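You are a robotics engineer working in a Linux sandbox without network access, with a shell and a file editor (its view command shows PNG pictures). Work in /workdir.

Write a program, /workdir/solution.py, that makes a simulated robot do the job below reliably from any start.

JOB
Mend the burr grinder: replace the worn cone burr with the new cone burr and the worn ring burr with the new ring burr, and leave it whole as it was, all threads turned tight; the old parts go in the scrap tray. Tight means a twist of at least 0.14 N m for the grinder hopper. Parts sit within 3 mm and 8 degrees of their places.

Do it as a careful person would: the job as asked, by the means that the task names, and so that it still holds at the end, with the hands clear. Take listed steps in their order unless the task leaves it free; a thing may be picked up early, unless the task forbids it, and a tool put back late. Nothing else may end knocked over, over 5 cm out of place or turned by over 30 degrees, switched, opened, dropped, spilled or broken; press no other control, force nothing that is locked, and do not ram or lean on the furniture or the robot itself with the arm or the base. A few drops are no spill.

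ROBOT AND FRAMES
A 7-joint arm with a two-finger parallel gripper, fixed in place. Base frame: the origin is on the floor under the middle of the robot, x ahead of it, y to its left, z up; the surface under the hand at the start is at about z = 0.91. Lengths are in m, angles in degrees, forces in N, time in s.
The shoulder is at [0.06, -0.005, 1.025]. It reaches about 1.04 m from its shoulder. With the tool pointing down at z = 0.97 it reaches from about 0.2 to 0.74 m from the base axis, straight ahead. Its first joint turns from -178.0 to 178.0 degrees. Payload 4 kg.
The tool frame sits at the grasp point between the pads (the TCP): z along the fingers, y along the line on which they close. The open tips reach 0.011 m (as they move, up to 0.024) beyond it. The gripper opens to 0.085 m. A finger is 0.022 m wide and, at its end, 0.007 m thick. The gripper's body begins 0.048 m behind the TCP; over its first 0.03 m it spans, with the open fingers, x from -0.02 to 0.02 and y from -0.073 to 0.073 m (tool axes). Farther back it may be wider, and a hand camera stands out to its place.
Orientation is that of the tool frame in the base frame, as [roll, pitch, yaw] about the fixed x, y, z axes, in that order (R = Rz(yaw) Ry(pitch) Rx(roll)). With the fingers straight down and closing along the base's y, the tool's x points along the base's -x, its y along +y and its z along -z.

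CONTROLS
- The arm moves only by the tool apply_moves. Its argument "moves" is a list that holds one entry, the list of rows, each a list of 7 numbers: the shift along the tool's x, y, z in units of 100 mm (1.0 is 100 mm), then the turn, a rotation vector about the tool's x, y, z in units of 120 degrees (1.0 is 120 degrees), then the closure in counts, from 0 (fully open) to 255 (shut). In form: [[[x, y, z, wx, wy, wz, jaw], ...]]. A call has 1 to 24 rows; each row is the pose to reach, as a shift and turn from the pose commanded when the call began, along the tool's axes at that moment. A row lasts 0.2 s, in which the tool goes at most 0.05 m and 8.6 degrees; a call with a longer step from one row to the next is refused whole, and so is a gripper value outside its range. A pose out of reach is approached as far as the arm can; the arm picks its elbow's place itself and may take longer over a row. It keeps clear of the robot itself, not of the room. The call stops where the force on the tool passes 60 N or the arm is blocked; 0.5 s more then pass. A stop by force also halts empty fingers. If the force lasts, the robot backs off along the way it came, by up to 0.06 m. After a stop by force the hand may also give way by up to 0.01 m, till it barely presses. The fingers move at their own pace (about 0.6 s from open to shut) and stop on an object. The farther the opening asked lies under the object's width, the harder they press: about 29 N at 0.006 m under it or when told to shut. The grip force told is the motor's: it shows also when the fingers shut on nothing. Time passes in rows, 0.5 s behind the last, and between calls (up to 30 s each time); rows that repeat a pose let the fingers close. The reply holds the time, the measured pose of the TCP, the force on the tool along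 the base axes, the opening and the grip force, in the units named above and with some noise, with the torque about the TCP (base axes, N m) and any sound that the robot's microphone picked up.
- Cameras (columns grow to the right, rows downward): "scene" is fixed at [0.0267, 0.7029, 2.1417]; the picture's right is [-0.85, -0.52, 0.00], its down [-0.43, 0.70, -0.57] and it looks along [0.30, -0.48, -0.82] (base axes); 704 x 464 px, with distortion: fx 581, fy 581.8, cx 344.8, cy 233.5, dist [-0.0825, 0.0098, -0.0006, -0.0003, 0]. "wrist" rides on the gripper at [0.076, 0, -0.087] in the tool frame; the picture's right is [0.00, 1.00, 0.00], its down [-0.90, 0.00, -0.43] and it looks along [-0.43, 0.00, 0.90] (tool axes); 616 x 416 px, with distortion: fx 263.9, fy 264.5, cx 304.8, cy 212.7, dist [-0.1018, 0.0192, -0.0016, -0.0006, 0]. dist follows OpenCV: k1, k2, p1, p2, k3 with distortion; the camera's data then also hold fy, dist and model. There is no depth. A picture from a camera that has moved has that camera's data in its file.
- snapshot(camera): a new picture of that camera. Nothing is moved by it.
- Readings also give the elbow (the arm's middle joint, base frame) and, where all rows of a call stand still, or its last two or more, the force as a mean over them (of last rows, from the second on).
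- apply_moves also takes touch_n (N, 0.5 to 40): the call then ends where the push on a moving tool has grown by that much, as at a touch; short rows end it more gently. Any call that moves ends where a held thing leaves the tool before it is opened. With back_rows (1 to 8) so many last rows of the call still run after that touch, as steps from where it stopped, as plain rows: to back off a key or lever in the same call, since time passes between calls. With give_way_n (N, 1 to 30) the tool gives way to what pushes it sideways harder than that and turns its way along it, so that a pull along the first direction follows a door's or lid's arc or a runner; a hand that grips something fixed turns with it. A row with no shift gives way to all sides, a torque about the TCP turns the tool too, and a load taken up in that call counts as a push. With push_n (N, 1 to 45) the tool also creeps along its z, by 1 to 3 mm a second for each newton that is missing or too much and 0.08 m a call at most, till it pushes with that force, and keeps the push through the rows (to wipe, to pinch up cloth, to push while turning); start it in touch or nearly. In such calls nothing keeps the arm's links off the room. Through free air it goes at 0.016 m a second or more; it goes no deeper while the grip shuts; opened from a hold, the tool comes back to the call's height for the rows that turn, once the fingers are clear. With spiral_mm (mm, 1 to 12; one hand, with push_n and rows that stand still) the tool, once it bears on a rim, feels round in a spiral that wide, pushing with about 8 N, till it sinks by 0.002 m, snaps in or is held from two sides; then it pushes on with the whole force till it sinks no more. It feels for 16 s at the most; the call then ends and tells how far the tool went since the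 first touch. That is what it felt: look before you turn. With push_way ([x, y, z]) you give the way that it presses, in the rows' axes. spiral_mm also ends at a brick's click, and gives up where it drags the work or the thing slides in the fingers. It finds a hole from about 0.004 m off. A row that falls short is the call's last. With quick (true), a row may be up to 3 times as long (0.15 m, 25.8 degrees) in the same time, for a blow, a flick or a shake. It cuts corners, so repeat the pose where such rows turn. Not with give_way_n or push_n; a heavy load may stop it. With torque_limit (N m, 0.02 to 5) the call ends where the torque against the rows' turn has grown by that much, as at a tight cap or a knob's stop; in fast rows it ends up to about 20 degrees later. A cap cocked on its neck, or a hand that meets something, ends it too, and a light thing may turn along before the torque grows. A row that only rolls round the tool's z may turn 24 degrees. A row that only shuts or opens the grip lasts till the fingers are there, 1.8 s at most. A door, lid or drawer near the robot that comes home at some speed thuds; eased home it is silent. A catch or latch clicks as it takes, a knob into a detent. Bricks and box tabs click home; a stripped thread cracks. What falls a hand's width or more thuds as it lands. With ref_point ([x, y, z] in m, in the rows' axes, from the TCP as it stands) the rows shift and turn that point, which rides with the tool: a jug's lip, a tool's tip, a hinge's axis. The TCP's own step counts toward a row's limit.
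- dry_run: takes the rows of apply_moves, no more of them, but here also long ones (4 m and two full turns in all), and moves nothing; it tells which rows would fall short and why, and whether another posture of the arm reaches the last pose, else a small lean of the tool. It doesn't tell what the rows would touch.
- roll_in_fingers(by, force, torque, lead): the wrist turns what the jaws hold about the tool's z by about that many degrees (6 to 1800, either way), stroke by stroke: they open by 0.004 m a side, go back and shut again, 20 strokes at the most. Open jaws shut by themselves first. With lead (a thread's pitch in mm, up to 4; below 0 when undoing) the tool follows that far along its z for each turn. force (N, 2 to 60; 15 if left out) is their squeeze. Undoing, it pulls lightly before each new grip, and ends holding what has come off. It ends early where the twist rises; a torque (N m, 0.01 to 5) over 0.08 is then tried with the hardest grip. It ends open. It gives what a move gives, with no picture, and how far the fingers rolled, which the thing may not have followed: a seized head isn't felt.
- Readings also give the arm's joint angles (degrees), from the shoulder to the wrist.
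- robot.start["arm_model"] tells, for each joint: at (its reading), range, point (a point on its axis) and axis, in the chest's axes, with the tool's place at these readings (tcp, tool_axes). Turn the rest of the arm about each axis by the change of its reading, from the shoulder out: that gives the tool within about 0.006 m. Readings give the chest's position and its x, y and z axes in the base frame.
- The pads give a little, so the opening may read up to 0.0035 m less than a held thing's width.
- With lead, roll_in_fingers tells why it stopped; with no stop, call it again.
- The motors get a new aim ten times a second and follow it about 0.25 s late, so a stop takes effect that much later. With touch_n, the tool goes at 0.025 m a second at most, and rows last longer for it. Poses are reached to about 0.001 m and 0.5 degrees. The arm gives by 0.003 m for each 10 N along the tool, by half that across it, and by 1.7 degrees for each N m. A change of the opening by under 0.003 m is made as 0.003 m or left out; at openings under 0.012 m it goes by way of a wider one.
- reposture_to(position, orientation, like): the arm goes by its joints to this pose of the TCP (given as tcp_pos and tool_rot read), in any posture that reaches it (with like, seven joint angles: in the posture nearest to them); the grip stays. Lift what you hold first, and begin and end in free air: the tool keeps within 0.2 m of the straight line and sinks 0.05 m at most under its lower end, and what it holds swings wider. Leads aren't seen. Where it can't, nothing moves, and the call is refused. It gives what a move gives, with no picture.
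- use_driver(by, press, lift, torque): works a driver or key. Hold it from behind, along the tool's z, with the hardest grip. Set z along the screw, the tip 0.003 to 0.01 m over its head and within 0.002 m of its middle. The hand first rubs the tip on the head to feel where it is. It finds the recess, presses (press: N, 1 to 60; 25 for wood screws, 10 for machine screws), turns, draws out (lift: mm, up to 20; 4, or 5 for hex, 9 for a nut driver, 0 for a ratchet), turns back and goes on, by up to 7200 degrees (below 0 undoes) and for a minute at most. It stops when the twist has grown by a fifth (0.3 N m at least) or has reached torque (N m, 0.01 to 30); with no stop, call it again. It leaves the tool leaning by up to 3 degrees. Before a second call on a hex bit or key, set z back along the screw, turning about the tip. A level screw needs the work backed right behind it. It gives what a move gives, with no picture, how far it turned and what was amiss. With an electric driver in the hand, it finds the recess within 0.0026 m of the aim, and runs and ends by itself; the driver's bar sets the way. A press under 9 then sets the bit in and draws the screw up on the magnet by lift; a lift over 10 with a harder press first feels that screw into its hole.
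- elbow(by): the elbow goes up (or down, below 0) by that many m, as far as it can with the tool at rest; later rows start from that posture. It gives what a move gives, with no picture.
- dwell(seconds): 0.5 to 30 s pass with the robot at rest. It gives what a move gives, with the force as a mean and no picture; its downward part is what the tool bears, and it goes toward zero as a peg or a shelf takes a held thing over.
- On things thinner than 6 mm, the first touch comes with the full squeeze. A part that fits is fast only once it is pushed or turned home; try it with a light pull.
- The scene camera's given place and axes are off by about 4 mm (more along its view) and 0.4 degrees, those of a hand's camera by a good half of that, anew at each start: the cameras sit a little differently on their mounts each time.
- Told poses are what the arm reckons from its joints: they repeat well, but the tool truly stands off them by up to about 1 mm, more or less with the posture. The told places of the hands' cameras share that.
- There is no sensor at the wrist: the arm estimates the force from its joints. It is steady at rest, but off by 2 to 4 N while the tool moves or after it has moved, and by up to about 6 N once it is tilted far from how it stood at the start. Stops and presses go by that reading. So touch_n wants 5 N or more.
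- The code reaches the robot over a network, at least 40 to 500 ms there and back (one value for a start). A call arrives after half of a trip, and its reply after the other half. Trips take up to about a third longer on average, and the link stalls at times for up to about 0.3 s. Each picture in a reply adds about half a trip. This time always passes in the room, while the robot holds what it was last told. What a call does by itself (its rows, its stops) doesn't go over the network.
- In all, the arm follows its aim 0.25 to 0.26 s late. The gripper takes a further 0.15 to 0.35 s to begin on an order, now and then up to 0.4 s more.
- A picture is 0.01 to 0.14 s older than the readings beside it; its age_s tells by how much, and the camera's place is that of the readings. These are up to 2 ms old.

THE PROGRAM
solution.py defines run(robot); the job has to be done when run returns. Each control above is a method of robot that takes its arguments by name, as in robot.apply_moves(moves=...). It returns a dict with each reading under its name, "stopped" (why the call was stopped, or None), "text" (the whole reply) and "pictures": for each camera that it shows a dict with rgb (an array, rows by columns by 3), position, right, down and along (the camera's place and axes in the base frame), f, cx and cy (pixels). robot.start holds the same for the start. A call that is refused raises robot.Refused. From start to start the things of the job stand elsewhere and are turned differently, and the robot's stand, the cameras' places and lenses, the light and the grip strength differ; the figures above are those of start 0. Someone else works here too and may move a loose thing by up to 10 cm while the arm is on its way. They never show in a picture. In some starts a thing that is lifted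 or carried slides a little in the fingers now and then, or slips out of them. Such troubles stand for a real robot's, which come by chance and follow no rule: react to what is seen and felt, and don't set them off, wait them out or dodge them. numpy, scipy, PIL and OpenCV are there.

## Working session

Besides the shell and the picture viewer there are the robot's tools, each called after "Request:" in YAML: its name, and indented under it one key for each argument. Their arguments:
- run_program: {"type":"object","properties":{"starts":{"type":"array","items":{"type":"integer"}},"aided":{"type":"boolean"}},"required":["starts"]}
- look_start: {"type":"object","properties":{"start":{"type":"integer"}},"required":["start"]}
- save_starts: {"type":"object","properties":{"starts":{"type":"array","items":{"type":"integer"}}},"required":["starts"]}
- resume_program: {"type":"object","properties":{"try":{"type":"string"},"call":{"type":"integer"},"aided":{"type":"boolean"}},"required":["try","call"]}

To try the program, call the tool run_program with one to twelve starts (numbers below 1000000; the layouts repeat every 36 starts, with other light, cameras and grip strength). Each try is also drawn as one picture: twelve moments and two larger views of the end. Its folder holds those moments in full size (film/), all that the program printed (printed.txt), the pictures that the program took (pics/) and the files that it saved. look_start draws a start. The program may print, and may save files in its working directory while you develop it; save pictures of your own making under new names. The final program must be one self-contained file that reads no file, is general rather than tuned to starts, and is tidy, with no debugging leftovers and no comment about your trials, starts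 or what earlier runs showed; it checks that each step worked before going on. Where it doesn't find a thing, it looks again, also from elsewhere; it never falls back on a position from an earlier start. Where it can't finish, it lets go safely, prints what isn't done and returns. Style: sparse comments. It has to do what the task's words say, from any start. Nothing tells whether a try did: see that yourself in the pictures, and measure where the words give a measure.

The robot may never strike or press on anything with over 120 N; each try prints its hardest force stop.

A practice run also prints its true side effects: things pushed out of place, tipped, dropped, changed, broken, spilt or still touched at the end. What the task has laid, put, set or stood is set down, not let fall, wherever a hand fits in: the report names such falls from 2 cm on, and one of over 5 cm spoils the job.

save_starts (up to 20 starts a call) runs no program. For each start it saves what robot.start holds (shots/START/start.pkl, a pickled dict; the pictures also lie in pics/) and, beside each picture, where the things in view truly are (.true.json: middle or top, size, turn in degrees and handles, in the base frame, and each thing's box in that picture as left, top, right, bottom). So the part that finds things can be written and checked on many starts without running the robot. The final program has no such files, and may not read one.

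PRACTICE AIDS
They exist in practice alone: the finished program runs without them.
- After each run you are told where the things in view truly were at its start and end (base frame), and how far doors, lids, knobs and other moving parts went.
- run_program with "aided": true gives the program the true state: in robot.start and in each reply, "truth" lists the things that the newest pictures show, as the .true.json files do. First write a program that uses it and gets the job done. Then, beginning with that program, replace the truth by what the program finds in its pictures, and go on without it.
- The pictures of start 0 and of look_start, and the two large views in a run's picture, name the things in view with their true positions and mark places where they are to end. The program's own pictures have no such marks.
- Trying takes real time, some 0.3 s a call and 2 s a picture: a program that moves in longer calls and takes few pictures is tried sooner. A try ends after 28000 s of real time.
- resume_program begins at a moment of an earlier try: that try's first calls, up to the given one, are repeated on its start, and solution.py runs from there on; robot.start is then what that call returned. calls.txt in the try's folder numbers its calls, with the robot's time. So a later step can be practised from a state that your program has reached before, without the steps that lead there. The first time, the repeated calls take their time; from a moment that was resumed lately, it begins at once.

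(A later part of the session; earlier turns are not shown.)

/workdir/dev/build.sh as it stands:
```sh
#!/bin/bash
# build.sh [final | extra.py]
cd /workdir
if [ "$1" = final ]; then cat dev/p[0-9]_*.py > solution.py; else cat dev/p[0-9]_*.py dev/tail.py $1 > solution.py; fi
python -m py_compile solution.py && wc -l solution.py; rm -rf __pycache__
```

```bash
cd /workdir && sed -n 1380,1917p solution.py
```

```text
            clear = gaps(self.room.blocks(self.held), stances, hand.width, load).min(1) > 0.011
            if load:
                clear &= [load.moved(s.rot, s.pos).bottom > COUNTER + 0.043 for s in stances]
            unclear = unclear[~clear]
            heights[unclear] += 0.01
        heights[[0, -1]] = np.maximum(heights[[0, -1]], [start.pos[2], goal.pos[2]])
        via = [way[k].at_height(min(heights[:k + 4].max(), heights[max(k - 3, 0):].max()))
               for k in range(0, len(way), 3)]
        if via[0].pos[2] > start.pos[2] + 0.001:
            hand.go(via[0], 0.025)
        if not creep:
            hand.go(via[-1], via=via[1:-1])
        elif hand.feel(via[-1], 12, via[1:-1]):
            raise Mishap("the hand met something on its way")
        hand.raise_elbow()

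    def travel(self, goal):
        """Near a possible wall the hand turns where it has room and creeps the rest; it also creeps when low."""
        hand, room = self.hand, self.room
        if room.wall_gaps(hand.goal.way_to(goal), hand.width).min() < 0.008:
            for stance in (hand.goal, goal):
                place = at(room.inward(stance.pos), stance.pos[2])
                self.cross(Stance(place, bearing(place) + stance.twist))
        self.cross(goal, creep=room.wall_gaps([goal], hand.width)[0] < 0.008)
        low = goal.at_height(max(goal.pos[2], 1.04))
        clear = gaps(room.blocks(self.held), [low], hand.width, hand.load).min() > 0.003
        if clear and hand.goal.pos[2] > low.pos[2] + 0.001:
            hand.go(low, 0.025)
        if hand.goal.pos[2] > goal.pos[2] + 0.001 and hand.feel(goal):
            raise Mishap("the hand met something on its way down")

    def untwist(self):
        hand, room = self.hand, self.room
        hand.move(hand.goal.at_height(min(hand.pos[2] + 0.06, 1.22)), 0.025)
        hand.move(Stance(at(hand.pos, 1.22), hand.goal.yaw), 0.025)
        if room.walls is not None:
            toward = bearing(room.beside(-0.1, 0))
            with suppress(Mishap):
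                self.travel(Stance(at(SHOULDER[:2] + 0.35 * unit(toward), 1.22), toward + hand.goal.twist))
        hand.plain_posture()

    def round_of_views(self, xy, z):
        """Four pictures, a quarter turn apart; they also calibrate the camera."""
        hand, room = self.hand, self.room
        mapped = room.walls is not None
        hand.open()
        if hand.twisted:
            self.untwist()
        xy = SHOULDER[:2] + unit(bearing(xy)) * np.clip(apart(xy, SHOULDER), 0.27, 0.62)
        place = at(room.inward(xy) if mapped else xy, z)
        twists = range(45, 316, 15) if hand.goal.twist < 180 else range(315, 44, -15)
        stances = [Stance(place, bearing(place) + twist) for twist in twists]
        if mapped:
            while gaps(room.blocks(), stances, FULL_OPENING).min() < 0.012 and stances[0].pos[2] < 1.24:
                stances = [s.raised(0.01) for s in stances]
            self.travel(stances[0])
        views = []
        for stance in stances[::6]:
            if views or not mapped:
                hand.go(stance)
            views.append(hand.look())
        hand.mount = calibrate(views)
        return views

    # ------------------------------------------------------------ looking

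    def look_from_above(self):
        view = View(self.robot.snapshot(camera="scene")["pictures"]["scene"])
        hand = self.hand
        joints = [SHOULDER, np.array(hand.now["elbow"])] + [hand.pos - back * hand.rot[:, 2] for back in (WRIST, 0.06)]
        for a, b in zip(joints, joints[1:]):
            view = view.without(np.array([a, b])[:, None] + 0.05 * AROUND)
        return guess_grinder(view)

    def find_grinder(self):
        hand, high = self.hand, TRAVEL + 0.04
        hand.open()
        self.untwist()
        home, guesses = bearing(hand.pos), self.look_from_above()
        for side in (30, -30):
            if max(merit for merit, _ in guesses) < 0.75:
                place = at(SHOULDER[:2] + 0.3 * unit(home + side), high)
                hand.go(Stance(place, bearing(place) + 45))
                guesses += self.look_from_above()
        likely = [xy for merit, xy in sorted(guesses, key=lambda guess: -guess[0])[:4] if merit > 0.5]
        others = [SHOULDER[:2] + reach * unit(home + side) for side in (0, 22, -22, 44) for reach in (0.38, 0.52)]
        for xy in likely + others:
            views = self.round_of_views(xy, high)
            foot, sharp = spot_hopper(views)
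            if sharp > 0.45 and apart(foot, hand.pos) > 0.04:
                views = self.round_of_views(foot, high)
                foot, sharp = spot_hopper(views)
            if sharp > 0.53 and abs(foot[2] - DECK) < 0.02:
                self.room.place_grinder(foot, body_yaw(views, foot))
                self.room.note(CounterScan(views, self.room))
                return
        raise Mishap("the grinder is not in sight")

    def look_around(self):
        for left in (-0.19, 0.19):
            self.survey(self.room.beside(-0.09, left), TRAVEL)

    def survey(self, xy, z, sought=None):
        """Looks round one spot and brings the room up to date; returns the loose parts that it saw."""
        room, views = self.room, self.round_of_views(xy, z)
        scan = CounterScan(views, room)
        room.note(scan)
        room.find_leaflet()
        room.find_tray(views)
        return room.find_parts(scan, [p for p in room.parts if not p.fitted and p not in self.scrapped], sought)

    def find(self, part):
        """Looks where the part was last, then all round the grinder, until it has a close view of it."""
        room = self.room
        places = [room.beside(*place) for place in ((-0.09, 0.19), (0, 0), (-0.09, -0.19), (-0.19, 0), (0.04, 0.18),
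                                                    (0.03, -0.16), (-0.18, 0.28), (0.08, 0.3), (-0.18, -0.24))]
        if part.pose:
            places = [part.pose.middle] + sorted(places, key=lambda xy: apart(xy, part.pose.middle))
        for k, xy in enumerate(places):
            high = k > 0 or not part.pose or room.deck.covers(xy, 0.06)
            xy = room.axis if room.deck.covers(xy, 0.02) else xy
            for _ in range(3):
                if part not in self.survey(xy, TRAVEL if high else 1.105, part):
                    break
                if part.pose.bottom > DECK - 0.02 or (apart(xy, part.pose.middle) < 0.035 and not high):
                    return part.pose
                xy, high = part.pose.middle, False
            if k == 0 and apart(xy, room.axis) < 0.04 and self.feel_for(part) is not None:
                return part.pose
        raise Lost(f"the {part.name} is not in sight")

    def centre_seat(self):
        """The rim of the worn ring burr gives the seat's axis most exactly."""
        room = self.room
        views = self.round_of_views(room.axis, DECK + 0.068)
        foot, sharp = fit_free(views, RING_RIM, at(room.axis, DECK), 0.012)
        if sharp < 0.5:
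            raise Mishap("the worn ring burr is not on its seat")
        room.place_grinder(foot, room.yaw)
        self.body = fit_body(views, room.axis, room.yaw)[0]

    def note_deck(self):
        self.room.deck_before = self.round_of_views(self.room.axis, TRAVEL)

    def follow_grinder(self):
        """Looks whether the grinder has been pushed since the seat was measured."""
        room = self.room
        body, yaw = fit_body(self.round_of_views(room.axis, DECK + 0.068), room.axis, room.yaw)
        if apart(body, self.body) > 0.0015:
            room.place_grinder(room.axis + body - self.body, yaw)
            self.body = body

    def feel_for(self, part):
        """With the fingertips on the part's top: how far it stands over its place on the seat, if it is there."""
        hand, shape = self.hand, part.shape
        width = 0.0 if shape is CONE else shape.width - 0.010
        level = DECK + shape.height + finger_length(width)
        over = Stance(at(self.room.axis, level + 0.03), bearing(self.room.axis) + np.clip(hand.goal.twist, 45, 315))
        self.travel(over)
        hand.open(width)
        for _ in range(2):
            touched, height = hand.feel(over.at_height(level - 0.007), 6), hand.pos[2] - level
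            if height < 0.003:
                break
        hand.rise(over.pos[2])
        if not touched or not -0.003 < height < 0.013:
            return None
        part.pose, part.steady = shape.standing(at(self.room.axis, DECK + height)), True
        return height

    # ------------------------------------------------------------ taking and putting down

    def take(self, part):
        hand = self.hand
        ways = self.room.ranked_grips(part, part.pose)
        grip = ways[hand.first_in_reach([way.stance for way in ways])]
        part.failed_grips.append(grip.stance)
        hand.open(grip.opening)
        self.travel(grip.entry)
        if self.has_gone(part):
            raise Mishap(f"the {part.name} is no longer where it was seen")
        try:
            self.close_on(part, grip)
            if part.pose.top < DECK and gaps([self.room.deck], [grip.stance], hand.width, hand.load).min() < 0.003:
                hand.go(grip.entry, 0.02)
        except Mishap:
            hand.open(grip.opening)
            hand.go(grip.entry, 0.02)
            raise
        part.failed_grips.pop()

    def close_on(self, part, grip):
        hand = self.hand
        if hand.feel(grip.stance):
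            short = np.linalg.norm(hand.pos - grip.stance.pos)
            if short > 0.0065:
                raise Mishap(f"the hand met something beside the {part.name}")
            hand.go(grip.stance.backed(short + 0.0025), 0.02)
        if hand.shut() < 0.004:
            part.mirages.append(part.pose)
        if not -0.005 < hand.width - grip.width < 0.009:
            raise Mishap(f"the fingers did not get hold of the {part.name}")
        self.hold(part, part.pose)

    def hold(self, part, pose):
        self.hand.hold(pose)
        self.held, part.fitted, part.laid = part, False, None

    def has_gone(self, part):
        """One look from close by. A part that was missed here before, and found again, is taken to be there."""
        pose = part.pose
        on_seat = apart(pose.foot, self.room.axis) < 0.003
        if pose.tilt > 10 or on_seat or (part.missed and apart(part.missed.middle, pose.middle) < 0.008):
            return False
        outline = CONE_OUTLINE if part.shape is CONE else part.shape.top
        foot, sharp = fit_level([self.hand.look()], outline, pose.foot, 0.008, pose.rot)
        part.missed = pose if sharp < 0.44 or apart(foot, pose.foot) > 0.005 else None
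        return part.missed is not None

    def placements(self, xy, level, tilt):
        """Stances, all round, in which the load rests on the level with its middle over xy."""
        for twist in range(20, 341, 20):
            stance = Stance(at(xy, level + 0.05), bearing(xy) + twist, tuple(tilt))
            load = self.hand.load.moved(stance.rot, np.zeros(3))
            yield replace(stance, pos=at(xy - load.middle[:2], level - load.bottom))

    def lower(self, stance):
        """Lowers the load until it is borne; tells whether that was at the expected height."""
        hand = self.hand
        return hand.feel(stance.raised(-0.012), 6) and hand.pos[2] < stance.pos[2] + 0.017

    def release(self):
        """Opens a little and draws the fingers back along their length."""
        hand = self.hand
        self.held.pose = self.held.laid = hand.load.moved(hand.rot, hand.pos)
        self.held = None
        hand.open(hand.width + 0.016)
        hand.go(replace(hand.goal, pos=hand.aim_pos).backed(0.055), 0.02)

    def set_aside(self):
        """Stands the load on a roomy spot; if it cannot be righted in one go, it is laid handy for the next grip."""
        hand, room, part = self.hand, self.room, self.held
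        tilt, righted = righting_tilt(hand.load.axis), can_right(hand.load, hand.width)
        if not righted:
            tilt = (0, 48) if hand.load.axis[2] > 0.7 else (0, np.clip(hand.goal.tilt[1], -42, 42))
        for _ in range(3):
            options = [(stance, cost + 3 * abs(stance.lean) + abs(stance.twist - 180) * (0.002 + abs(tilt[1]) / 3000))
                       for xy, cost in room.roomy_spots(hand.pos, part)
                       for stance in self.placements(xy, COUNTER, tilt)]
            if not options:
                break
            stances, costs = zip(*options)
            costs = costs + room.cramp(room.blocks(part), stances, hand.width + 0.016, hand.load)
            best = np.argsort(costs)[:36]
            if not righted:
                laid = [hand.load.moved(stances[k].rot, stances[k].pos) for k in best]
                best = best[np.argsort(costs[best] + [room.ranked_grips(part, pose)[0].cost for pose in laid])]
            stance = stances[best[hand.first_in_reach([stances[k] for k in best])]]
            self.travel(stance.raised(0.035))
            if self.lower(stance):
                return self.release()
            room.bare[np.linalg.norm(room.grid.xy - stance.pos[:2], axis=-1) < 0.04] = False
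            hand.rise(hand.pos[2] + 0.03)
        raise Mishap(f"there is no room to put the {part.name} down")

    def get_at(self, part):
        """Finds the part. If grips have failed, a loose neighbour that bars the fingers is moved away."""
        room, pose = self.room, self.find(part)
        near = [other for other in room.parts if other is not part and other.pose and not other.fitted
                and apart(other.pose.middle, pose.middle) < other.shape.radius + 0.04]
        if near and part.failed_grips and room.ranked_grips(part, pose)[0].cost > 60:
            self.scrapped = [other for other in self.scrapped if other is not near[0]]
            self.find(near[0])
            self.take(near[0])
            self.set_aside()
            self.find(part)

    def fetch(self, part):
        """Ends with the part hanging straight in the fingers."""
        for _ in range(5):
            self.get_at(part)
            self.take(part)
            if part.steady and self.hand.rot[2, 2] < np.cos(np.radians(178)):
                return
            self.set_aside()
        raise Mishap(f"the {part.name} does not come to stand straight")

    # ------------------------------------------------------------ taking the grinder apart

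    def over_hopper(self, height):
        hand = self.hand
        stance = Stance.facing(at(self.room.axis, DECK + HOPPER.grip_height + height), bearing(self.room.axis) + 180)
        hand.open()
        if apart(hand.pos, stance.pos) > 0.008:
            self.travel(stance.at_height(TRAVEL))
            if hand.feel(stance):
                raise Mishap("a finger met the hopper")
        hand.settle(stance)

    def lifts_off(self):
        """Tries the hopper with a light pull."""
        hand = self.hand
        if abs(hand.shut() - HOPPER.width) > 0.005:
            raise Mishap("the hopper is not between the fingers")
        return not hand.feel(hand.goal.raised(0.012), 6)

    def unscrew(self):
        """Ends with the hopper off its thread and in the fingers."""
        hand, told = self.hand, ""
        turned_by = 0 if self.hopper.fitted else 720
        for _ in range(8):
            self.over_hopper(0.006 * min(turned_by / 540, 1))
            if told or turned_by >= 720:
                if self.lifts_off():
                    break
                self.over_hopper(0.006 * min(turned_by / 540, 1))
            told = hand.roll(by=-240, lead=-4, force=25, torque=1.2 if told else 0.5)
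            turned_by += abs(hand.now["fingers rolled"])
            if "come off" in told:
                break
        else:
            raise Mishap("the hopper does not come off")
        self.hold(self.hopper, HOPPER.standing(hand.pos - UP * HOPPER.grip_height))

    def take_off_hopper(self):
        hopper, room = self.hopper, self.room
        if hopper.fitted or self.find(hopper).bottom > DECK - 0.02:
            if hopper.pose.tilt < 10 and apart(hopper.pose.foot, room.axis) < 0.003:
                self.unscrew()
            else:
                self.take(hopper)
            self.set_aside()
        elif room.tray and room.tray.covers(hopper.pose.middle, 0.01):
            self.take(hopper)
            self.set_aside()
            self.seek_tray()

    def scrap(self, *parts):
        for part in parts:
            if part not in self.scrapped:
                self.put_in_tray(part)
                self.scrapped.append(part)

    def put_in_tray(self, part):
        hand, room = self.hand, self.room
        if not part.fitted:
            self.get_at(part)
        elif part is self.worn_ring:
            self.centre_seat()
        if not room.tray:
            self.seek_tray()
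        if len(part.failed_grips) > 4 and room.tray.covers(part.pose.middle):
            print(f"The {part.name} fell into the tray, where the fingers cannot get at it.")
            return
        self.take(part)
        stance = self.place_in_tray()
        self.travel(stance.raised(0.05))
        if not (self.over_tray() and self.lower(stance)):
            self.tray_misses.append(stance.pos)
            hand.rise(stance.pos[2] + 0.05)
            self.set_aside()
            room.tray = None
            raise Mishap("the tray is no longer where it was seen")
        self.release()

    def place_in_tray(self):
        """The roomiest stance that sets the load down in one half of the tray."""
        hand, room, tray = self.hand, self.room, self.room.tray
        upright = abs(hand.load.axis[2]) > 0.8 and can_right(hand.load, hand.width)
        tilt = righting_tilt(hand.load.axis) if upright else (0, 0)
        places = [tray.middle + tray.rot[:, 0] * 0.031 * side for side in (1, -1)]
        stances = [stance for place in places for stance in self.placements(place[:2], COUNTER + 0.004, tilt)]
        costs = room.cramp(room.blocks(self.held), stances, hand.width + 0.016, hand.load)
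        costs += [60 * sum(apart(stance.pos, miss) < 0.02 for miss in self.tray_misses) for stance in stances]
        return stances[np.argmin(costs)]

    def over_tray(self):
        """One look down. Sheen can hide the tray's colour, so where it was missed and found again, touch decides."""
        hand = self.hand
        if any(apart(hand.pos, miss) < 0.008 for miss in self.tray_misses):
            return True
        load = hand.load.moved(hand.rot, hand.pos)
        return self.room.tray_under(hand.look().without(load.hoops(1.2)), load.middle)

    def seek_tray(self):
        for place in ((-0.09, -0.19), (-0.19, 0), (0.03, -0.2), (-0.18, -0.26), (-0.09, 0.19)):
            if self.room.find_tray(self.round_of_views(self.room.beside(*place), TRAVEL)):
                return
        raise Mishap("the scrap tray is not in sight")

    # ------------------------------------------------------------ putting it together

    def height_on_seat(self):
        return (self.hand.pos + self.hand.rot @ self.hand.load.foot)[2] - DECK

    def onto_seat(self, twist, hover):
        """Centres the held part over the seat and lowers it till it touches."""
        hand, axis = self.hand, self.room.axis

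        def stance(height):
            upright = Stance(at(axis, DECK + height - FLIP[2] @ hand.load.foot), bearing(axis) + twist)
            return replace(upright, pos=at(axis, DECK + height) - upright.rot @ hand.load.foot)

        self.travel(stance(hover + 0.006))
        hand.settle(stance(hover))
        hand.feel(stance(-0.004), 5)

    def work_in(self, sweep, sunk):
        """Turns the part under a light push, circling a little, until it has sunk that low or turns no more."""
        hand, blocked = self.hand, np.inf
        last = hand.goal.yaw - sweep
        for _ in range(sweep // 6):
            if self.height_on_seat() < sunk or hand.goal.yaw < last:
                break
            if hand.press(5, 8, -12, 0.0007, torque_limit=0.3):
                if blocked - hand.goal.yaw < 4:
                    break
                blocked = hand.goal.yaw
                hand.press(6, 6, 2)
        hand.press(8, 10)

    def feel_round(self):
        self.hand.press(8, 3, spiral_mm=4)
        self.hand.goal = replace(self.hand.goal, pos=self.hand.pos)

    def insert_cone(self):
        self.onto_seat(270, 0.034)
        self.work_in(70, 0.009)
        if self.height_on_seat() > 0.009:
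            self.feel_round()
            self.work_in(70, 0.009)
        if self.height_on_seat() > 0.014:
            raise Mishap("the new cone burr does not find its shaft")
        # The hexagon has play: turn against one side of it, then back to the middle.
        self.hand.press(5, 10, -28)
        self.hand.press(5, 5, 11)

    def insert_ring(self):
        self.onto_seat(290, 0.026)
        self.work_in(200, self.height_on_seat() - 0.003)
        if self.height_on_seat() > 0.023:
            raise Mishap("the new ring burr does not find its slots")

    def sits(self, part):
        """Feels whether the part is down in its place."""
        height = self.feel_for(part)
        if height is None:
            raise Mishap(f"the {part.name} is not on the seat")
        part.fitted = height < 0.003
        self.seat_in_doubt = not part.fitted
        return part.fitted

    def fetch_for_seat(self, part):
        if self.seat_in_doubt:
            self.follow_grinder()
        self.fetch(part)
        self.seat_in_doubt = True

    def fit_burr(self, part, insert):
        self.fetch_for_seat(part)
        for _ in range(3):
            insert()
            self.release()
            if self.sits(part):
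                return
            self.take(part)
        raise Mishap(f"the {part.name} does not go down into its place")

    def fit_hopper(self):
        hand, hopper = self.hand, self.hopper
        if self.on_thread:
            self.unscrew()
            self.on_thread = False
            self.set_aside()
        self.fetch_for_seat(hopper)
        self.onto_seat(180, 0.042)
        if self.height_on_seat() > 0.011:
            self.feel_round()
        if self.height_on_seat() > 0.02:
            raise Mishap("the hopper does not find its thread")
        hopper.pose, self.on_thread, self.held = HOPPER.standing(at(self.room.axis, DECK)), True, None
        for k in range(5):
            if k:
                self.over_hopper(0.0)
            if "torque asked" in hand.roll(by=240, lead=4, torque=0.3, force=25):
                if self.sits(hopper):
                    return
                break
        raise Mishap("the hopper does not come tight")

    # ------------------------------------------------------------ after a mishap

    def recover(self):
        """Ends with empty fingers, clear of everything."""
        hand = self.hand
        hand.goal = hand.stance
        if hand.load:
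            if hand.fell_short:
                self.untwist()
            self.set_aside()
        elif self.held:
            level = DECK if self.room.deck.covers(hand.pos) else COUNTER
            self.held.pose, self.held = self.held.shape.standing(at(hand.pos, level)), None
        if hand.jaw == 255:
            hand.open(hand.width + 0.016)
        if hand.twisted:
            self.untwist()
        hand.rise(max(hand.goal.pos[2], TRAVEL))

    def let_go(self):
        hand = self.hand
        if hand.load:
            hand.feel(hand.stance.at_height(COUNTER), 6)
            self.release()
        hand.move(hand.stance.at_height(TRAVEL + 0.04))
        hand.open()


def run(robot):
    job = Job(robot)
    steps, trouble = job.steps(), None
    mishaps = 0
    while steps and mishaps < 12:
        try:
            if trouble:
                job.recover()
            steps[0][1]()
            steps, trouble, mishaps = steps[1:], None, 0
        except (Mishap, robot.Refused) as error:
            trouble, mishaps = error, mishaps + (6 if isinstance(error, Lost) else 1)
    if steps:
        try:
            job.let_go()
        except (Mishap, robot.Refused) as error:
            print(f"Could not withdraw: {error}.")
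        print(f"Stopped because {trouble}. Not done: {'; '.join(name for name, _ in steps)}.")
    else:
        print("The grinder is mended.")
```

Request:
run_program:
  starts: [124,125,126,127,128,129,130,131,132,133,134,135]

```text
start 124: the program ran to its end; ended at 675 s after 287 calls; force stops 0; side effects: none; picture: runs/051_start124/film.png
truly, at the start (base frame, m): new cone burr middle [0.324, 0.22, 0.935], turned -105.0 degrees; new ring burr middle [0.444, 0.29, 0.926], turned 31.0 degrees; grinder hopper middle [0.45, 0.1, 1.099], turned -90.0 degrees; scrap tray top [0.394, -0.107, 0.914], turned -95.0 degrees; grinder leaflet middle [0.635, -0.004, 1.043], turned -89.0 degrees; scrap tray middle [0.394, -0.107, 0.924], turned -95.0 degrees; burr grinder middle [0.438, 0.1, 0.994], turned -90.0 degrees; spares pad middle [0.407, 0.234, 0.912], turned -89.0 degrees
truly, at the end (base frame, m): new cone burr middle [0.45, 0.1, 1.082], turned -30.0 degrees; new ring burr middle [0.45, 0.1, 1.073], turned 89.0 degrees; grinder hopper middle [0.45, 0.1, 1.099], turned 66.0 degrees; worn cone burr middle [0.397, -0.076, 0.936], turned 167.0 degrees; worn ring burr middle [0.39, -0.138, 0.927], turned -23.0 degrees; scrap tray top [0.394, -0.107, 0.914], turned -95.0 degrees; burr grinder middle [0.437, 0.1, 0.994], turned -90.0 degrees; grinder leaflet middle [0.635, -0.004, 1.043], turned -89.0 degrees; spares pad middle [0.407, 0.234, 0.912], turned -89.0 degrees; scrap tray middle [0.394, -0.107, 0.924], turned -95.0 degrees
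truly, parts that move: tap lever turns from 0 (shut) to 40 (open) degrees: 0 at the start, 0 to 0 on the way, 0 at the end; tap spout turns from 0 (shut) to 60 (open) degrees: 0 at the start, 0 to 0 on the way, 0 at the end
The grinder is mended.

start 125: the program ran to its end; ended at 512 s after 227 calls; force stops 0; side effects: none; picture: runs/051_start125/film.png
truly, at the start (base frame, m): new cone burr middle [0.581, 0.135, 0.932], turned 61.0 degrees; new ring burr middle [0.335, 0.116, 0.923], turned -157.0 degrees; grinder hopper middle [0.5, 0.0, 1.099], turned -90.0 degrees; worn cone burr middle [0.5, 0.0, 1.082], turned -90.0 degrees; worn ring burr middle [0.5, 0.0, 1.073], turned -90.0 degrees; scrap tray top [0.435, -0.18, 0.914], turned -97.0 degrees; burr grinder middle [0.487, 0.0, 0.994], turned -90.0 degrees; scrap tray middle [0.435, -0.18, 0.924], turned -97.0 degrees; grinder leaflet middle [0.727, -0.125, 1.043], turned -92.0 degrees; spares pad middle [0.43, 0.2, 0.912], turned -90.0 degrees
truly, at the end (base frame, m): new cone burr middle [0.5, 0.0, 1.082], turned 90.0 degrees; new ring burr middle [0.5, 0.0, 1.073], turned -90.0 degrees; grinder hopper middle [0.5, 0.0, 1.099], turned -154.0 degrees; worn cone burr middle [0.44, -0.151, 0.936], turned 168.0 degrees; worn ring burr middle [0.433, -0.213, 0.927], turned 161.0 degrees; scrap tray top [0.435, -0.18, 0.914], turned -97.0 degrees; burr grinder middle [0.488, 0.0, 0.994], turned -90.0 degrees; grinder leaflet middle [0.727, -0.125, 1.043], turned -92.0 degrees; scrap tray middle [0.435, -0.18, 0.924], turned -97.0 degrees; spares pad middle [0.43, 0.2, 0.912], turned -90.0 degrees
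truly, parts that move: tap lever turns from 0 (shut) to 40 (open) degrees: 0 at the start, 0 to 0 on the way, 0 at the end; tap spout turns from 0 (shut) to 60 (open) degrees: 0 at the start, 0 to 0 on the way, 0 at the end
The grinder is mended.

start 126: the program ran to its end; ended at 535 s after 231 calls; force stops 0; side effects: none; picture: runs/051_start126/film.png
truly, at the start (base frame, m): new cone burr middle [0.259, 0.163, 0.932], turned 61.0 degrees; new ring burr middle [0.468, 0.338, 0.923], turned 98.0 degrees; grinder hopper middle [0.45, 0.05, 1.099], turned -90.0 degrees; scrap tray top [0.4, -0.127, 0.914], turned -70.0 degrees; scrap tray middle [0.4, -0.127, 0.924], turned -70.0 degrees; burr grinder middle [0.438, 0.05, 0.994], turned -90.0 degrees; grinder leaflet middle [0.657, 0.085, 1.043], turned -83.0 degrees
truly, at the end (base frame, m): new cone burr middle [0.45, 0.05, 1.082], turned 90.0 degrees; new ring burr middle [0.451, 0.05, 1.073], turned 90.0 degrees; grinder hopper middle [0.45, 0.05, 1.099], turned -156.0 degrees; worn cone burr middle [0.412, -0.157, 0.936], turned -164.0 degrees; worn ring burr middle [0.39, -0.099, 0.927], turned -177.0 degrees; scrap tray top [0.4, -0.127, 0.914], turned -70.0 degrees; burr grinder middle [0.438, 0.05, 0.994], turned -90.0 degrees; grinder leaflet middle [0.657, 0.085, 1.043], turned -83.0 degrees; scrap tray middle [0.4, -0.127, 0.924], turned -70.0 degrees; spares pad middle [0.38, 0.25, 0.912], turned -90.0 degrees
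truly, parts that move: tap spout turns from 0 (shut) to 60 (open) degrees: 0 at the start, 0 to 0 on the way, 0 at the end; tap lever turns from 0 (shut) to 40 (open) degrees: 0 at the start, 0 to 0 on the way, 0 at the end
The grinder is mended.

start 127: the program ran to its end; ended at 623 s after 264 calls; force stops 0; side effects: none; picture: runs/051_start127/film.png
truly, at the start (base frame, m): new cone burr middle [0.252, 0.14, 0.934], turned -60.0 degrees; new ring burr middle [0.356, 0.223, 0.923], turned 98.0 degrees; grinder hopper middle [0.45, 0.0, 1.099], turned -90.0 degrees; scrap tray top [0.436, -0.206, 0.914], turned -79.0 degrees; burr grinder middle [0.438, 0.0, 0.994], turned -90.0 degrees; spares pad middle [0.337, 0.13, 0.912], turned -93.0 degrees; scrap tray middle [0.436, -0.206, 0.924], turned -79.0 degrees; grinder leaflet middle [0.64, -0.102, 1.043], turned -92.0 degrees
truly, at the end (base frame, m): new cone burr middle [0.45, 0.0, 1.082], turned -150.0 degrees; new ring burr middle [0.45, 0.0, 1.073], turned 89.0 degrees; grinder hopper middle [0.45, 0.0, 1.099], turned -145.0 degrees; worn cone burr middle [0.442, -0.237, 0.936], turned -161.0 degrees; worn ring burr middle [0.429, -0.176, 0.927], turned -176.0 degrees; burr grinder middle [0.438, 0.0, 0.994], turned -90.0 degrees; grinder leaflet middle [0.64, -0.102, 1.043], turned -92.0 degrees; spares pad middle [0.337, 0.13, 0.912], turned -93.0 degrees; scrap tray middle [0.436, -0.206, 0.924], turned -79.0 degrees
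truly, parts that move: tap lever turns from 0 (shut) to 40 (open) degrees: 0 at the start, 0 to 0 on the way, 0 at the end
The grinder is mended.

start 128: the program ran to its end; ended at 667 s after 275 calls; force stops 0; side effects: none; picture: runs/051_start128/film.png
truly, at the start (base frame, m): new cone burr middle [0.436, 0.086, 0.932], turned -148.0 degrees; new ring burr middle [0.47, 0.232, 0.927], turned 49.0 degrees; grinder hopper middle [0.6, 0.1, 1.099], turned -90.0 degrees; scrap tray top [0.486, -0.071, 0.914], turned -121.0 degrees; burr grinder middle [0.588, 0.1, 0.994], turned -90.0 degrees; scrap tray middle [0.486, -0.071, 0.924], turned -121.0 degrees; spares pad middle [0.497, 0.276, 0.912], turned -78.0 degrees; grinder leaflet middle [0.814, 0.119, 1.043], turned -88.0 degrees
truly, at the end (base frame, m): new cone burr middle [0.6, 0.1, 1.082], turned -30.0 degrees; new ring burr middle [0.6, 0.1, 1.073], turned 90.0 degrees; grinder hopper middle [0.6, 0.1, 1.099], turned -155.0 degrees; worn cone burr middle [0.502, -0.043, 0.936], turned 134.0 degrees; worn ring burr middle [0.471, -0.097, 0.927], turned -33.0 degrees; scrap tray top [0.486, -0.071, 0.914], turned -121.0 degrees; burr grinder middle [0.588, 0.1, 0.994], turned -90.0 degrees; grinder leaflet middle [0.814, 0.119, 1.043], turned -88.0 degrees; scrap tray middle [0.486, -0.071, 0.924], turned -121.0 degrees; spares pad middle [0.496, 0.277, 0.912], turned -78.0 degrees
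The grinder is mended.

start 129: the program ran to its end; ended at 638 s after 283 calls; force stops 0; side effects: none; picture: runs/051_start129/film.png
truly, at the start (base frame, m): new cone burr middle [0.346, 0.242, 0.935], turned -20.0 degrees; new ring burr middle [0.381, 0.075, 0.923], turned 101.0 degrees; grinder hopper middle [0.5, -0.05, 1.099], turned -90.0 degrees; scrap tray top [0.472, -0.245, 0.914], turned -81.0 degrees; burr grinder middle [0.488, -0.05, 0.994], turned -90.0 degrees; spares pad middle [0.411, 0.181, 0.912], turned -98.0 degrees; scrap tray middle [0.472, -0.245, 0.924], turned -81.0 degrees; grinder leaflet middle [0.707, -0.148, 1.043], turned -83.0 degrees
truly, at the end (base frame, m): new cone burr middle [0.5, -0.05, 1.082], turned -30.0 degrees; new ring burr middle [0.5, -0.05, 1.073], turned 87.0 degrees; grinder hopper middle [0.5, -0.05, 1.099], turned -153.0 degrees; worn cone burr middle [0.469, -0.215, 0.936], turned -168.0 degrees; worn ring burr middle [0.478, -0.276, 0.927], turned -153.0 degrees; scrap tray top [0.472, -0.245, 0.914], turned -81.0 degrees; burr grinder middle [0.487, -0.05, 0.994], turned -90.0 degrees; grinder leaflet middle [0.707, -0.148, 1.043], turned -83.0 degrees; scrap tray middle [0.472, -0.245, 0.924], turned -81.0 degrees; spares pad middle [0.411, 0.181, 0.912], turned -98.0 degrees
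truly, parts that move: tap lever turns from 0 (shut) to 40 (open) degrees: 0 at the start, 0 to 0 on the way, 0 at the end; tap spout turns from 0 (shut) to 60 (open) degrees: 0 at the start, 0 to 0 on the way, 0 at the end
The grinder is mended.

start 130: the program ran to its end; ended at 538 s after 241 calls; force stops 0; side effects: none; picture: runs/051_start130/film.png
truly, at the start (base frame, m): new cone burr middle [0.325, 0.154, 0.932], turned -102.0 degrees; new ring burr middle [0.275, 0.342, 0.923], turned -25.0 degrees; grinder hopper middle [0.45, 0.1, 1.099], turned -90.0 degrees; scrap tray top [0.356, -0.089, 0.914], turned -62.0 degrees; burr grinder middle [0.438, 0.1, 0.994], turned -90.0 degrees; scrap tray middle [0.356, -0.089, 0.924], turned -62.0 degrees; grinder leaflet middle [0.641, 0.131, 1.043], turned -93.0 degrees
truly, at the end (base frame, m): new cone burr middle [0.45, 0.1, 1.082], turned -30.0 degrees; new ring burr middle [0.45, 0.1, 1.073], turned -90.0 degrees; grinder hopper middle [0.45, 0.1, 1.099], turned -148.0 degrees; worn cone burr middle [0.37, -0.117, 0.936], turned 19.0 degrees; worn ring burr middle [0.343, -0.062, 0.927], turned 7.0 degrees; scrap tray top [0.356, -0.089, 0.914], turned -62.0 degrees; burr grinder middle [0.438, 0.1, 0.994], turned -90.0 degrees; grinder leaflet middle [0.641, 0.131, 1.043], turned -93.0 degrees; scrap tray middle [0.356, -0.089, 0.924], turned -62.0 degrees; spares pad middle [0.38, 0.3, 0.912], turned -90.0 degrees
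The grinder is mended.

start 131: the program ran to its end; ended at 577 s after 241 calls; force stops 0; side effects: none; picture: runs/051_start131/film.png
truly, at the start (base frame, m): new cone burr middle [0.34, 0.057, 0.932], turned 151.0 degrees; new ring burr middle [0.359, 0.189, 0.927], turned -121.0 degrees; grinder hopper middle [0.45, -0.05, 1.099], turned -90.0 degrees; worn cone burr middle [0.45, -0.05, 1.082], turned -90.0 degrees; worn ring burr middle [0.45, -0.05, 1.073], turned -90.0 degrees; scrap tray top [0.427, -0.249, 0.914], turned -88.0 degrees; burr grinder middle [0.438, -0.05, 0.994], turned -90.0 degrees; spares pad middle [0.37, 0.189, 0.912], turned -80.0 degrees; scrap tray middle [0.427, -0.249, 0.924], turned -88.0 degrees; grinder leaflet middle [0.655, -0.152, 1.043], turned -96.0 degrees
truly, at the end (base frame, m): new cone burr middle [0.45, -0.05, 1.082], turned -150.0 degrees; new ring burr middle [0.45, -0.05, 1.073], turned -92.0 degrees; grinder hopper middle [0.45, -0.05, 1.099], turned -143.0 degrees; worn cone burr middle [0.424, -0.217, 0.936], turned -171.0 degrees; worn ring burr middle [0.427, -0.28, 0.927], turned -157.0 degrees; scrap tray top [0.427, -0.249, 0.914], turned -88.0 degrees; burr grinder middle [0.438, -0.05, 0.994], turned -90.0 degrees; grinder leaflet middle [0.655, -0.152, 1.043], turned -96.0 degrees; scrap tray middle [0.427, -0.249, 0.924], turned -88.0 degrees; spares pad middle [0.37, 0.189, 0.912], turned -80.0 degrees
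The grinder is mended.

start 132: the program ran to its end; ended at 544 s after 225 calls; force stops 0; side effects: none; picture: runs/051_start132/film.png
truly, at the start (base frame, m): new cone burr middle [0.328, 0.22, 0.932], turned 31.0 degrees; new ring burr middle [0.583, 0.356, 0.923], turned -1.0 degrees; grinder hopper middle [0.5, 0.1, 1.099], turned -90.0 degrees; scrap tray top [0.46, -0.085, 0.914], turned -76.0 degrees; scrap tray middle [0.46, -0.085, 0.924], turned -76.0 degrees; burr grinder middle [0.488, 0.1, 0.994], turned -90.0 degrees; grinder leaflet middle [0.71, 0.087, 1.043], turned -92.0 degrees
truly, at the end (base frame, m): new cone burr middle [0.5, 0.1, 1.082], turned 90.0 degrees; new ring burr middle [0.5, 0.1, 1.073], turned 88.0 degrees; grinder hopper middle [0.5, 0.1, 1.099], turned -145.0 degrees; worn cone burr middle [0.469, -0.116, 0.936], turned 4.0 degrees; worn ring burr middle [0.452, -0.056, 0.927], turned -168.0 degrees; scrap tray top [0.46, -0.085, 0.914], turned -76.0 degrees; burr grinder middle [0.488, 0.1, 0.994], turned -90.0 degrees; grinder leaflet middle [0.71, 0.087, 1.043], turned -92.0 degrees; scrap tray middle [0.46, -0.085, 0.924], turned -76.0 degrees; spares pad middle [0.43, 0.3, 0.912], turned -90.0 degrees
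truly, parts that move: tap lever turns from 0 (shut) to 40 (open) degrees: 0 at the start, 0 to 0 on the way, 0 at the end
The grinder is mended.

start 133: the program ran to its end; ended at 596 s after 249 calls; force stops 0; side effects: none; picture: runs/051_start133/film.png
truly, at the start (base frame, m): new cone burr middle [0.27, 0.161, 0.932], turned 62.0 degrees; new ring burr middle [0.431, 0.195, 0.927], turned 35.0 degrees; grinder hopper middle [0.45, 0.05, 1.099], turned -90.0 degrees; worn cone burr middle [0.45, 0.05, 1.082], turned -90.0 degrees; worn ring burr middle [0.45, 0.05, 1.073], turned -90.0 degrees; scrap tray top [0.417, -0.156, 0.914], turned -92.0 degrees; burr grinder middle [0.438, 0.05, 0.994], turned -90.0 degrees; grinder leaflet middle [0.651, 0.068, 1.043], turned -94.0 degrees; spares pad middle [0.403, 0.233, 0.912], turned -94.0 degrees; scrap tray middle [0.417, -0.156, 0.924], turned -92.0 degrees
truly, at the end (base frame, m): new cone burr middle [0.45, 0.05, 1.082], turned 91.0 degrees; new ring burr middle [0.45, 0.05, 1.073], turned 89.0 degrees; grinder hopper middle [0.45, 0.05, 1.099], turned -147.0 degrees; worn cone burr middle [0.417, -0.186, 0.936], turned -8.0 degrees; worn ring burr middle [0.42, -0.125, 0.927], turned -179.0 degrees; scrap tray top [0.417, -0.156, 0.914], turned -92.0 degrees; burr grinder middle [0.437, 0.05, 0.994], turned -90.0 degrees; grinder leaflet middle [0.651, 0.068, 1.043], turned -94.0 degrees; spares pad middle [0.403, 0.233, 0.912], turned -94.0 degrees; scrap tray middle [0.417, -0.156, 0.924], turned -92.0 degrees
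truly, parts that move: tap lever turns from 0 (shut) to 40 (open) degrees: 0 at the start, 0 to 0 on the way, 0 at the end; tap spout turns from 0 (shut) to 60 (open) degrees: 0 at the start, 0 to 0 on the way, 0 at the end
The grinder is mended.

start 134: the program ran to its end; ended at 661 s after 269 calls; force stops 0; side effects: none; picture: runs/051_start134/film.png
truly, at the start (base frame, m): new cone burr middle [0.514, 0.244, 0.936], turned 138.0 degrees; new ring burr middle [0.344, 0.026, 0.923], turned -26.0 degrees; grinder hopper middle [0.55, 0.05, 1.099], turned -90.0 degrees; scrap tray top [0.526, -0.147, 0.914], turned -98.0 degrees; burr grinder middle [0.538, 0.05, 0.994], turned -90.0 degrees; scrap tray middle [0.526, -0.147, 0.924], turned -98.0 degrees; spares pad middle [0.569, 0.203, 0.912], turned -101.0 degrees; grinder leaflet middle [0.769, -0.042, 1.043], turned -91.0 degrees
truly, at the end (base frame, m): new cone burr middle [0.55, 0.05, 1.082], turned 90.0 degrees; new ring burr middle [0.55, 0.05, 1.073], turned -90.0 degrees; grinder hopper middle [0.55, 0.05, 1.099], turned -144.0 degrees; worn cone burr middle [0.522, -0.178, 0.936], turned -21.0 degrees; worn ring burr middle [0.532, -0.117, 0.927], turned 166.0 degrees; scrap tray top [0.526, -0.147, 0.914], turned -98.0 degrees; burr grinder middle [0.537, 0.05, 0.994], turned -90.0 degrees; grinder leaflet middle [0.769, -0.042, 1.043], turned -91.0 degrees; spares pad middle [0.569, 0.203, 0.912], turned -101.0 degrees; scrap tray middle [0.526, -0.147, 0.924], turned -98.0 degrees
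truly, parts that move: tap spout turns from 0 (shut) to 60 (open) degrees: 0 at the start, 0 to 0 on the way, 0 at the end; tap lever turns from 0 (shut) to 40 (open) degrees: 0 at the start, 0 to 0 on the way, 0 at the end; sink unit cupboard door turns from 0 (shut) to 94 (open) degrees: 0 at the start, 0 to 0 on the way, 0 at the end
The grinder is mended.

start 135: the program ran to its end; ended at 554 s after 221 calls; force stops 0; side effects: none; picture: runs/051_start135/film.png
truly, at the start (base frame, m): new cone burr middle [0.244, 0.181, 0.932], turned -29.0 degrees; new ring burr middle [0.527, 0.341, 0.923], turned -139.0 degrees; grinder hopper middle [0.45, 0.1, 1.099], turned -90.0 degrees; scrap tray top [0.415, -0.083, 0.914], turned -70.0 degrees; scrap tray middle [0.415, -0.083, 0.924], turned -70.0 degrees; burr grinder middle [0.438, 0.1, 0.994], turned -90.0 degrees; grinder leaflet middle [0.657, 0.042, 1.043], turned -86.0 degrees
truly, at the end (base frame, m): new cone burr middle [0.45, 0.1, 1.082], turned 31.0 degrees; new ring burr middle [0.45, 0.1, 1.073], turned -90.0 degrees; grinder hopper middle [0.45, 0.1, 1.099], turned -152.0 degrees; worn cone burr middle [0.402, -0.052, 0.936], turned -169.0 degrees; worn ring burr middle [0.425, -0.11, 0.927], turned -177.0 degrees; scrap tray top [0.415, -0.083, 0.914], turned -70.0 degrees; burr grinder middle [0.438, 0.1, 0.994], turned -90.0 degrees; grinder leaflet middle [0.657, 0.042, 1.043], turned -86.0 degrees; scrap tray middle [0.415, -0.083, 0.924], turned -70.0 degrees; spares pad middle [0.38, 0.3, 0.912], turned -90.0 degrees
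truly, parts that move: tap lever turns from 0 (shut) to 40 (open) degrees: 0 at the start, 0 to 0 on the way, 0 at the end
The grinder is mended.
```

```bash
cd /workdir && ls runs/051_start124 && head -5 runs/051_start124/calls.txt && for d in runs/051_start1*; do echo "$d rolls: $(grep -c roll_in $d/calls.txt) left: $(grep -c -i 'left the tool' $d/calls.txt) thud: $(grep -c -i thud $d/calls.txt)"; done; grep -n roll_in runs/051_start124/calls.txt | cut -c1-260; grep -n roll_in runs/051_start125/calls.txt | cut -c1-260
```

```text
calls.txt
film
film.png
pics
printed.txt
solution.py
1 1.2 s apply_moves
2 2.2 s apply_moves
3 11.0 s reposture_to
4 11.8 s apply_moves
5 11.9 s snapshot
runs/051_start124 rolls: 7 left: 0 thud: 0
runs/051_start125 rolls: 6 left: 0 thud: 0
runs/051_start126 rolls: 6 left: 0 thud: 0
runs/051_start127 rolls: 6 left: 0 thud: 0
runs/051_start128 rolls: 6 left: 0 thud: 0
runs/051_start129 rolls: 6 left: 0 thud: 0
runs/051_start130 rolls: 6 left: 0 thud: 0
runs/051_start131 rolls: 6 left: 0 thud: 0
runs/051_start132 rolls: 6 left: 0 thud: 0
runs/051_start133 rolls: 6 left: 0 thud: 0
runs/051_start134 rolls: 6 left: 0 thud: 0
runs/051_start135 rolls: 6 left: 0 thud: 0
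40:40 115.4 s roll_in_fingers
44:44 145.9 s roll_in_fingers
48:48 182.3 s roll_in_fingers
60:60 205.9 s roll_in_fingers
273:273 621.2 s roll_in_fingers
276:276 647.4 s roll_in_fingers
282:282 668.0 s roll_in_fingers
36:36 110.6 s roll_in_fingers
42:42 143.0 s roll_in_fingers
48:48 159.7 s roll_in_fingers
213:213 459.2 s roll_in_fingers
216:216 483.8 s roll_in_fingers
222:222 504.6 s roll_in_fingers
```

View /workdir/runs/051_start124/film.png

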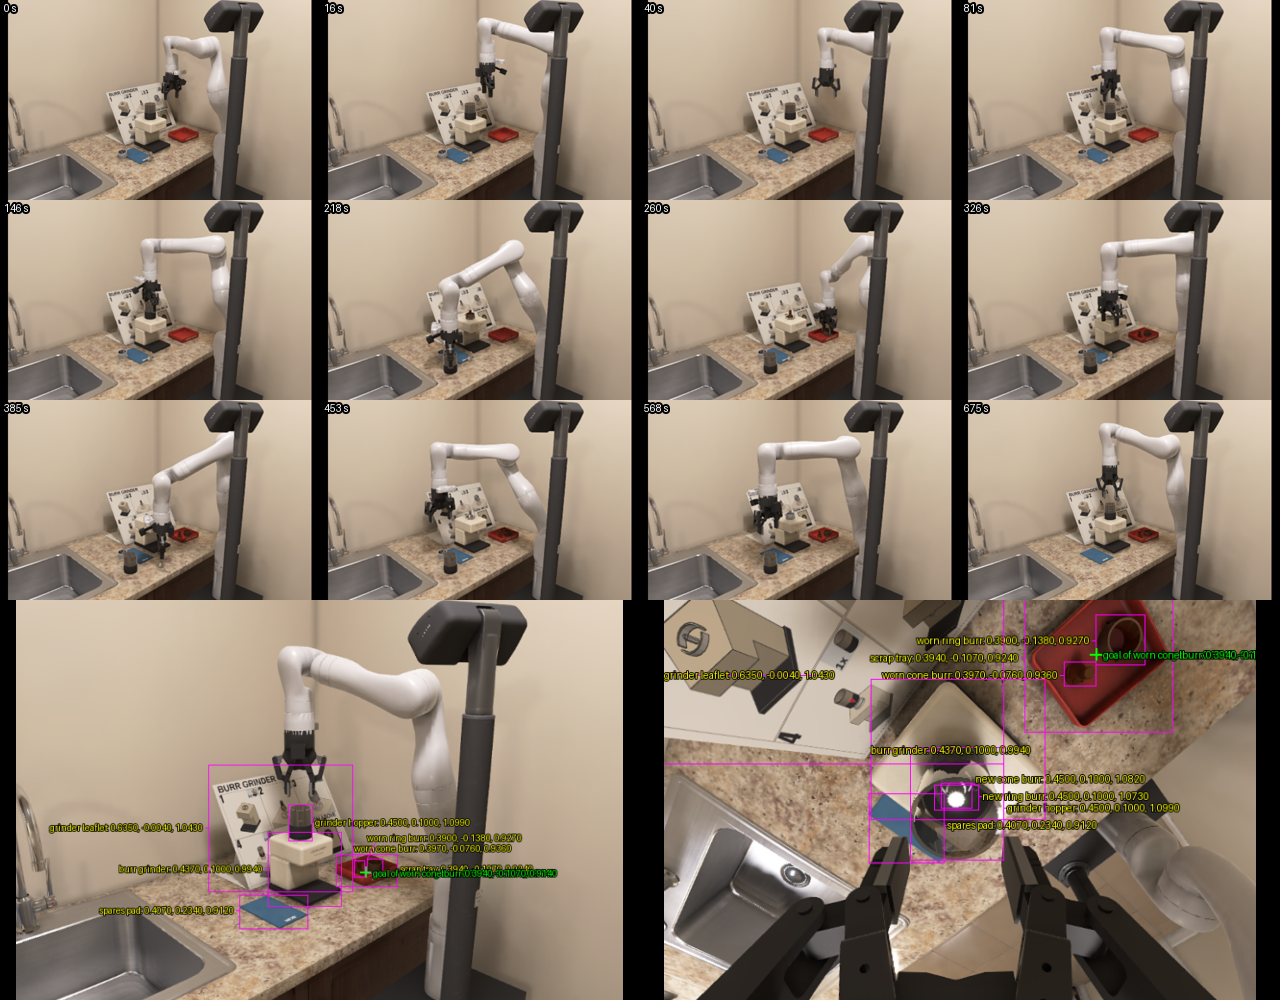

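```bash
cd /workdir && cp solution.py dev/final_051.py && md5sum solution.py runs/051_start124/solution.py && sed -n 36,66p runs/051_start124/calls.txt | tr '\n' ';' && echo && sed -n 266,290p runs/051_start124/calls.txt | tr '\n' ';' && cat > solution.py <<'EOF'
import numpy as np
def hop(r):
    for t in r.get("truth", []) or []:
        if "hopper" in str(t):
            return str(t)[:260]
def run(robot):
    print("before", robot.start["text"][:600])
    print(hop(robot.snapshot(camera="wrist")))
    r = robot.roll_in_fingers(by=240, lead=4, torque=0.3, force=25)
    print("roll", r["stopped"], r["fingers rolled"], r["ft_torque"])
    print(hop(robot.snapshot(camera="wrist")))
    r = robot.apply_moves(moves=[[[0,0,0,0,0,0,255]]*4])
    print("shut", r["grip_width"], r["ft_torque"])
    r = robot.apply_moves(moves=[[[0,0,0,0,0,k*0.5/120,255] for k in range(1,25)]], torque_limit=0.2)
    print("turn", r["stopped"], r["ft_torque"], r["tool_rot"])
    print(hop(robot.snapshot(camera="wrist")))
EOF
```

```text
ca767d0673f13c123b0329b67e4841ef  solution.py
ca767d0673f13c123b0329b67e4841ef  runs/051_start124/solution.py
36 85.8 s apply_moves;37 86.7 s apply_moves;38 87.5 s apply_moves;39 88.4 s apply_moves;40 115.4 s roll_in_fingers;41 116.6 s apply_moves;42 118.8 s apply_moves;43 119.7 s apply_moves;44 145.9 s roll_in_fingers;45 147.1 s apply_moves;46 149.4 s apply_moves;47 150.2 s apply_moves;48 182.3 s roll_in_fingers;49 183.5 s apply_moves;50 185.3 s apply_moves;51 186.1 s apply_moves;52 186.9 s apply_moves;53 187.7 s apply_moves;54 189.6 s apply_moves;55 190.8 s apply_moves;56 192.0 s apply_moves;57 192.8 s apply_moves;58 193.6 s apply_moves;59 194.4 s apply_moves;60 205.9 s roll_in_fingers;61 206.2 s dry_run;62 207.7 s apply_moves;63 212.8 s apply_moves;64 214.2 s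 apply_moves;65 215.8 s apply_moves;66 218.3 s apply_moves;
266 592.5 s apply_moves;267 593.4 s apply_moves;268 594.2 s apply_moves;269 595.0 s apply_moves;270 595.8 s apply_moves;271 596.6 s apply_moves;272 599.2 s apply_moves;273 621.2 s roll_in_fingers;274 622.4 s apply_moves;275 624.6 s apply_moves;276 647.4 s roll_in_fingers;277 648.8 s apply_moves;278 651.0 s apply_moves;279 651.8 s apply_moves;280 652.8 s apply_moves;281 653.6 s apply_moves;282 668.0 s roll_in_fingers;283 669.4 s apply_moves;284 670.3 s apply_moves;285 671.5 s apply_moves;286 673.9 s apply_moves;287 674.9 s apply_moves;
```

Request:
resume_program:
  try: "051_start124"
  call: 281
  aided: true

```text
start 124: the program ran to its end; ended at 672 s after 6 calls; force stops 0; side effects: grinder hopper is still touched; picture: runs/052_start124/film.png
truly, at the start (base frame, m): new cone burr middle [0.324, 0.22, 0.935], turned -105.0 degrees; new ring burr middle [0.444, 0.29, 0.926], turned 31.0 degrees; grinder hopper middle [0.45, 0.1, 1.099], turned -90.0 degrees; scrap tray top [0.394, -0.107, 0.914], turned -95.0 degrees; grinder leaflet middle [0.635, -0.004, 1.043], turned -89.0 degrees; scrap tray middle [0.394, -0.107, 0.924], turned -95.0 degrees; burr grinder middle [0.438, 0.1, 0.994], turned -90.0 degrees; spares pad middle [0.407, 0.234, 0.912], turned -89.0 degrees
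truly, at the end (base frame, m): new cone burr middle [0.45, 0.1, 1.082], turned -30.0 degrees; grinder hopper middle [0.45, 0.1, 1.099], turned 65.0 degrees; worn cone burr middle [0.397, -0.076, 0.936], turned 167.0 degrees; worn ring burr middle [0.39, -0.138, 0.927], turned -23.0 degrees; scrap tray top [0.394, -0.107, 0.914], turned -95.0 degrees; burr grinder middle [0.437, 0.1, 0.994], turned -90.0 degrees; grinder leaflet middle [0.635, -0.004, 1.043], turned -89.0 degrees; spares pad middle [0.407, 0.234, 0.912], turned -89.0 degrees; scrap tray middle [0.394, -0.107, 0.924], turned -95.0 degrees
truly, parts that move: tap lever turns from 0 (shut) to 40 (open) degrees: 0 at the start, 0 to 0 on the way, 0 at the end; tap spout turns from 0 (shut) to 60 (open) degrees: 0 at the start, 0 to 0 on the way, 0 at the end
before clock: 653.6
tcp_pos: [0.4504, 0.1007, 1.1118]
tool_rot: [179.9, 0.0, 14.6]
contact_force: [-1.2, -0.7, -0.9]
ft_torque: [0.25, -0.06, 0.08]
grip_width: 0.0853
finger_force: 0.0
joint angles: [37.6, 12.8, 30.5, 81.3, -6.4, 87.7, 7.1]
elbow: [0.1401, 0.0538, 1.4339]
joints allow a turn about the tool's z of: [230.0, -170.0]
chest position: [-0.0, -0.0001, 1.025]
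chest axes: [[1.0, 0.0, 0.0], [0.0, 1.0, 0.0], [0.0, 0.0, 1.0]]
{'name': 'grinder hopper', 'centre': [0.45, 0.1, 1.1], 'size': [0.059, 0.059, 0.078], 'yaw': 123.0, 'tilt': 0, 'foot_top_z': [1.061, 1.139]}
roll the twist at the wrist rose to the torque asked for 61.0 [0.46, -0.02, 0.03]
{'name': 'grinder hopper', 'centre': [0.45, 0.1, 1.099], 'size': [0.059, 0.059, 0.078], 'yaw': 66.0, 'tilt': 0, 'foot_top_z': [1.06, 1.138]}
shut 0.0592 [0.48, -0.03, 0.02]
turn stopped in row 2: the torque grew by the amount asked; the commanded pose is now the measured one [0.46, -0.02, 0.04] [180.0, -0.2, -47.9]
{'name': 'grinder hopper', 'centre': [0.45, 0.1, 1.099], 'size': [0.059, 0.059, 0.078], 'yaw': 65.0, 'tilt': 0, 'foot_top_z': [1.06, 1.138]}
```

```bash
cd /workdir && dev/build.sh final && md5sum solution.py dev/final_051.py && df -h . | tail -1
```

```text
1917 solution.py
ca767d0673f13c123b0329b67e4841ef  solution.py
ca767d0673f13c123b0329b67e4841ef  dev/final_051.py
/dev/vda        252G  5.2G   77G   7% /
```

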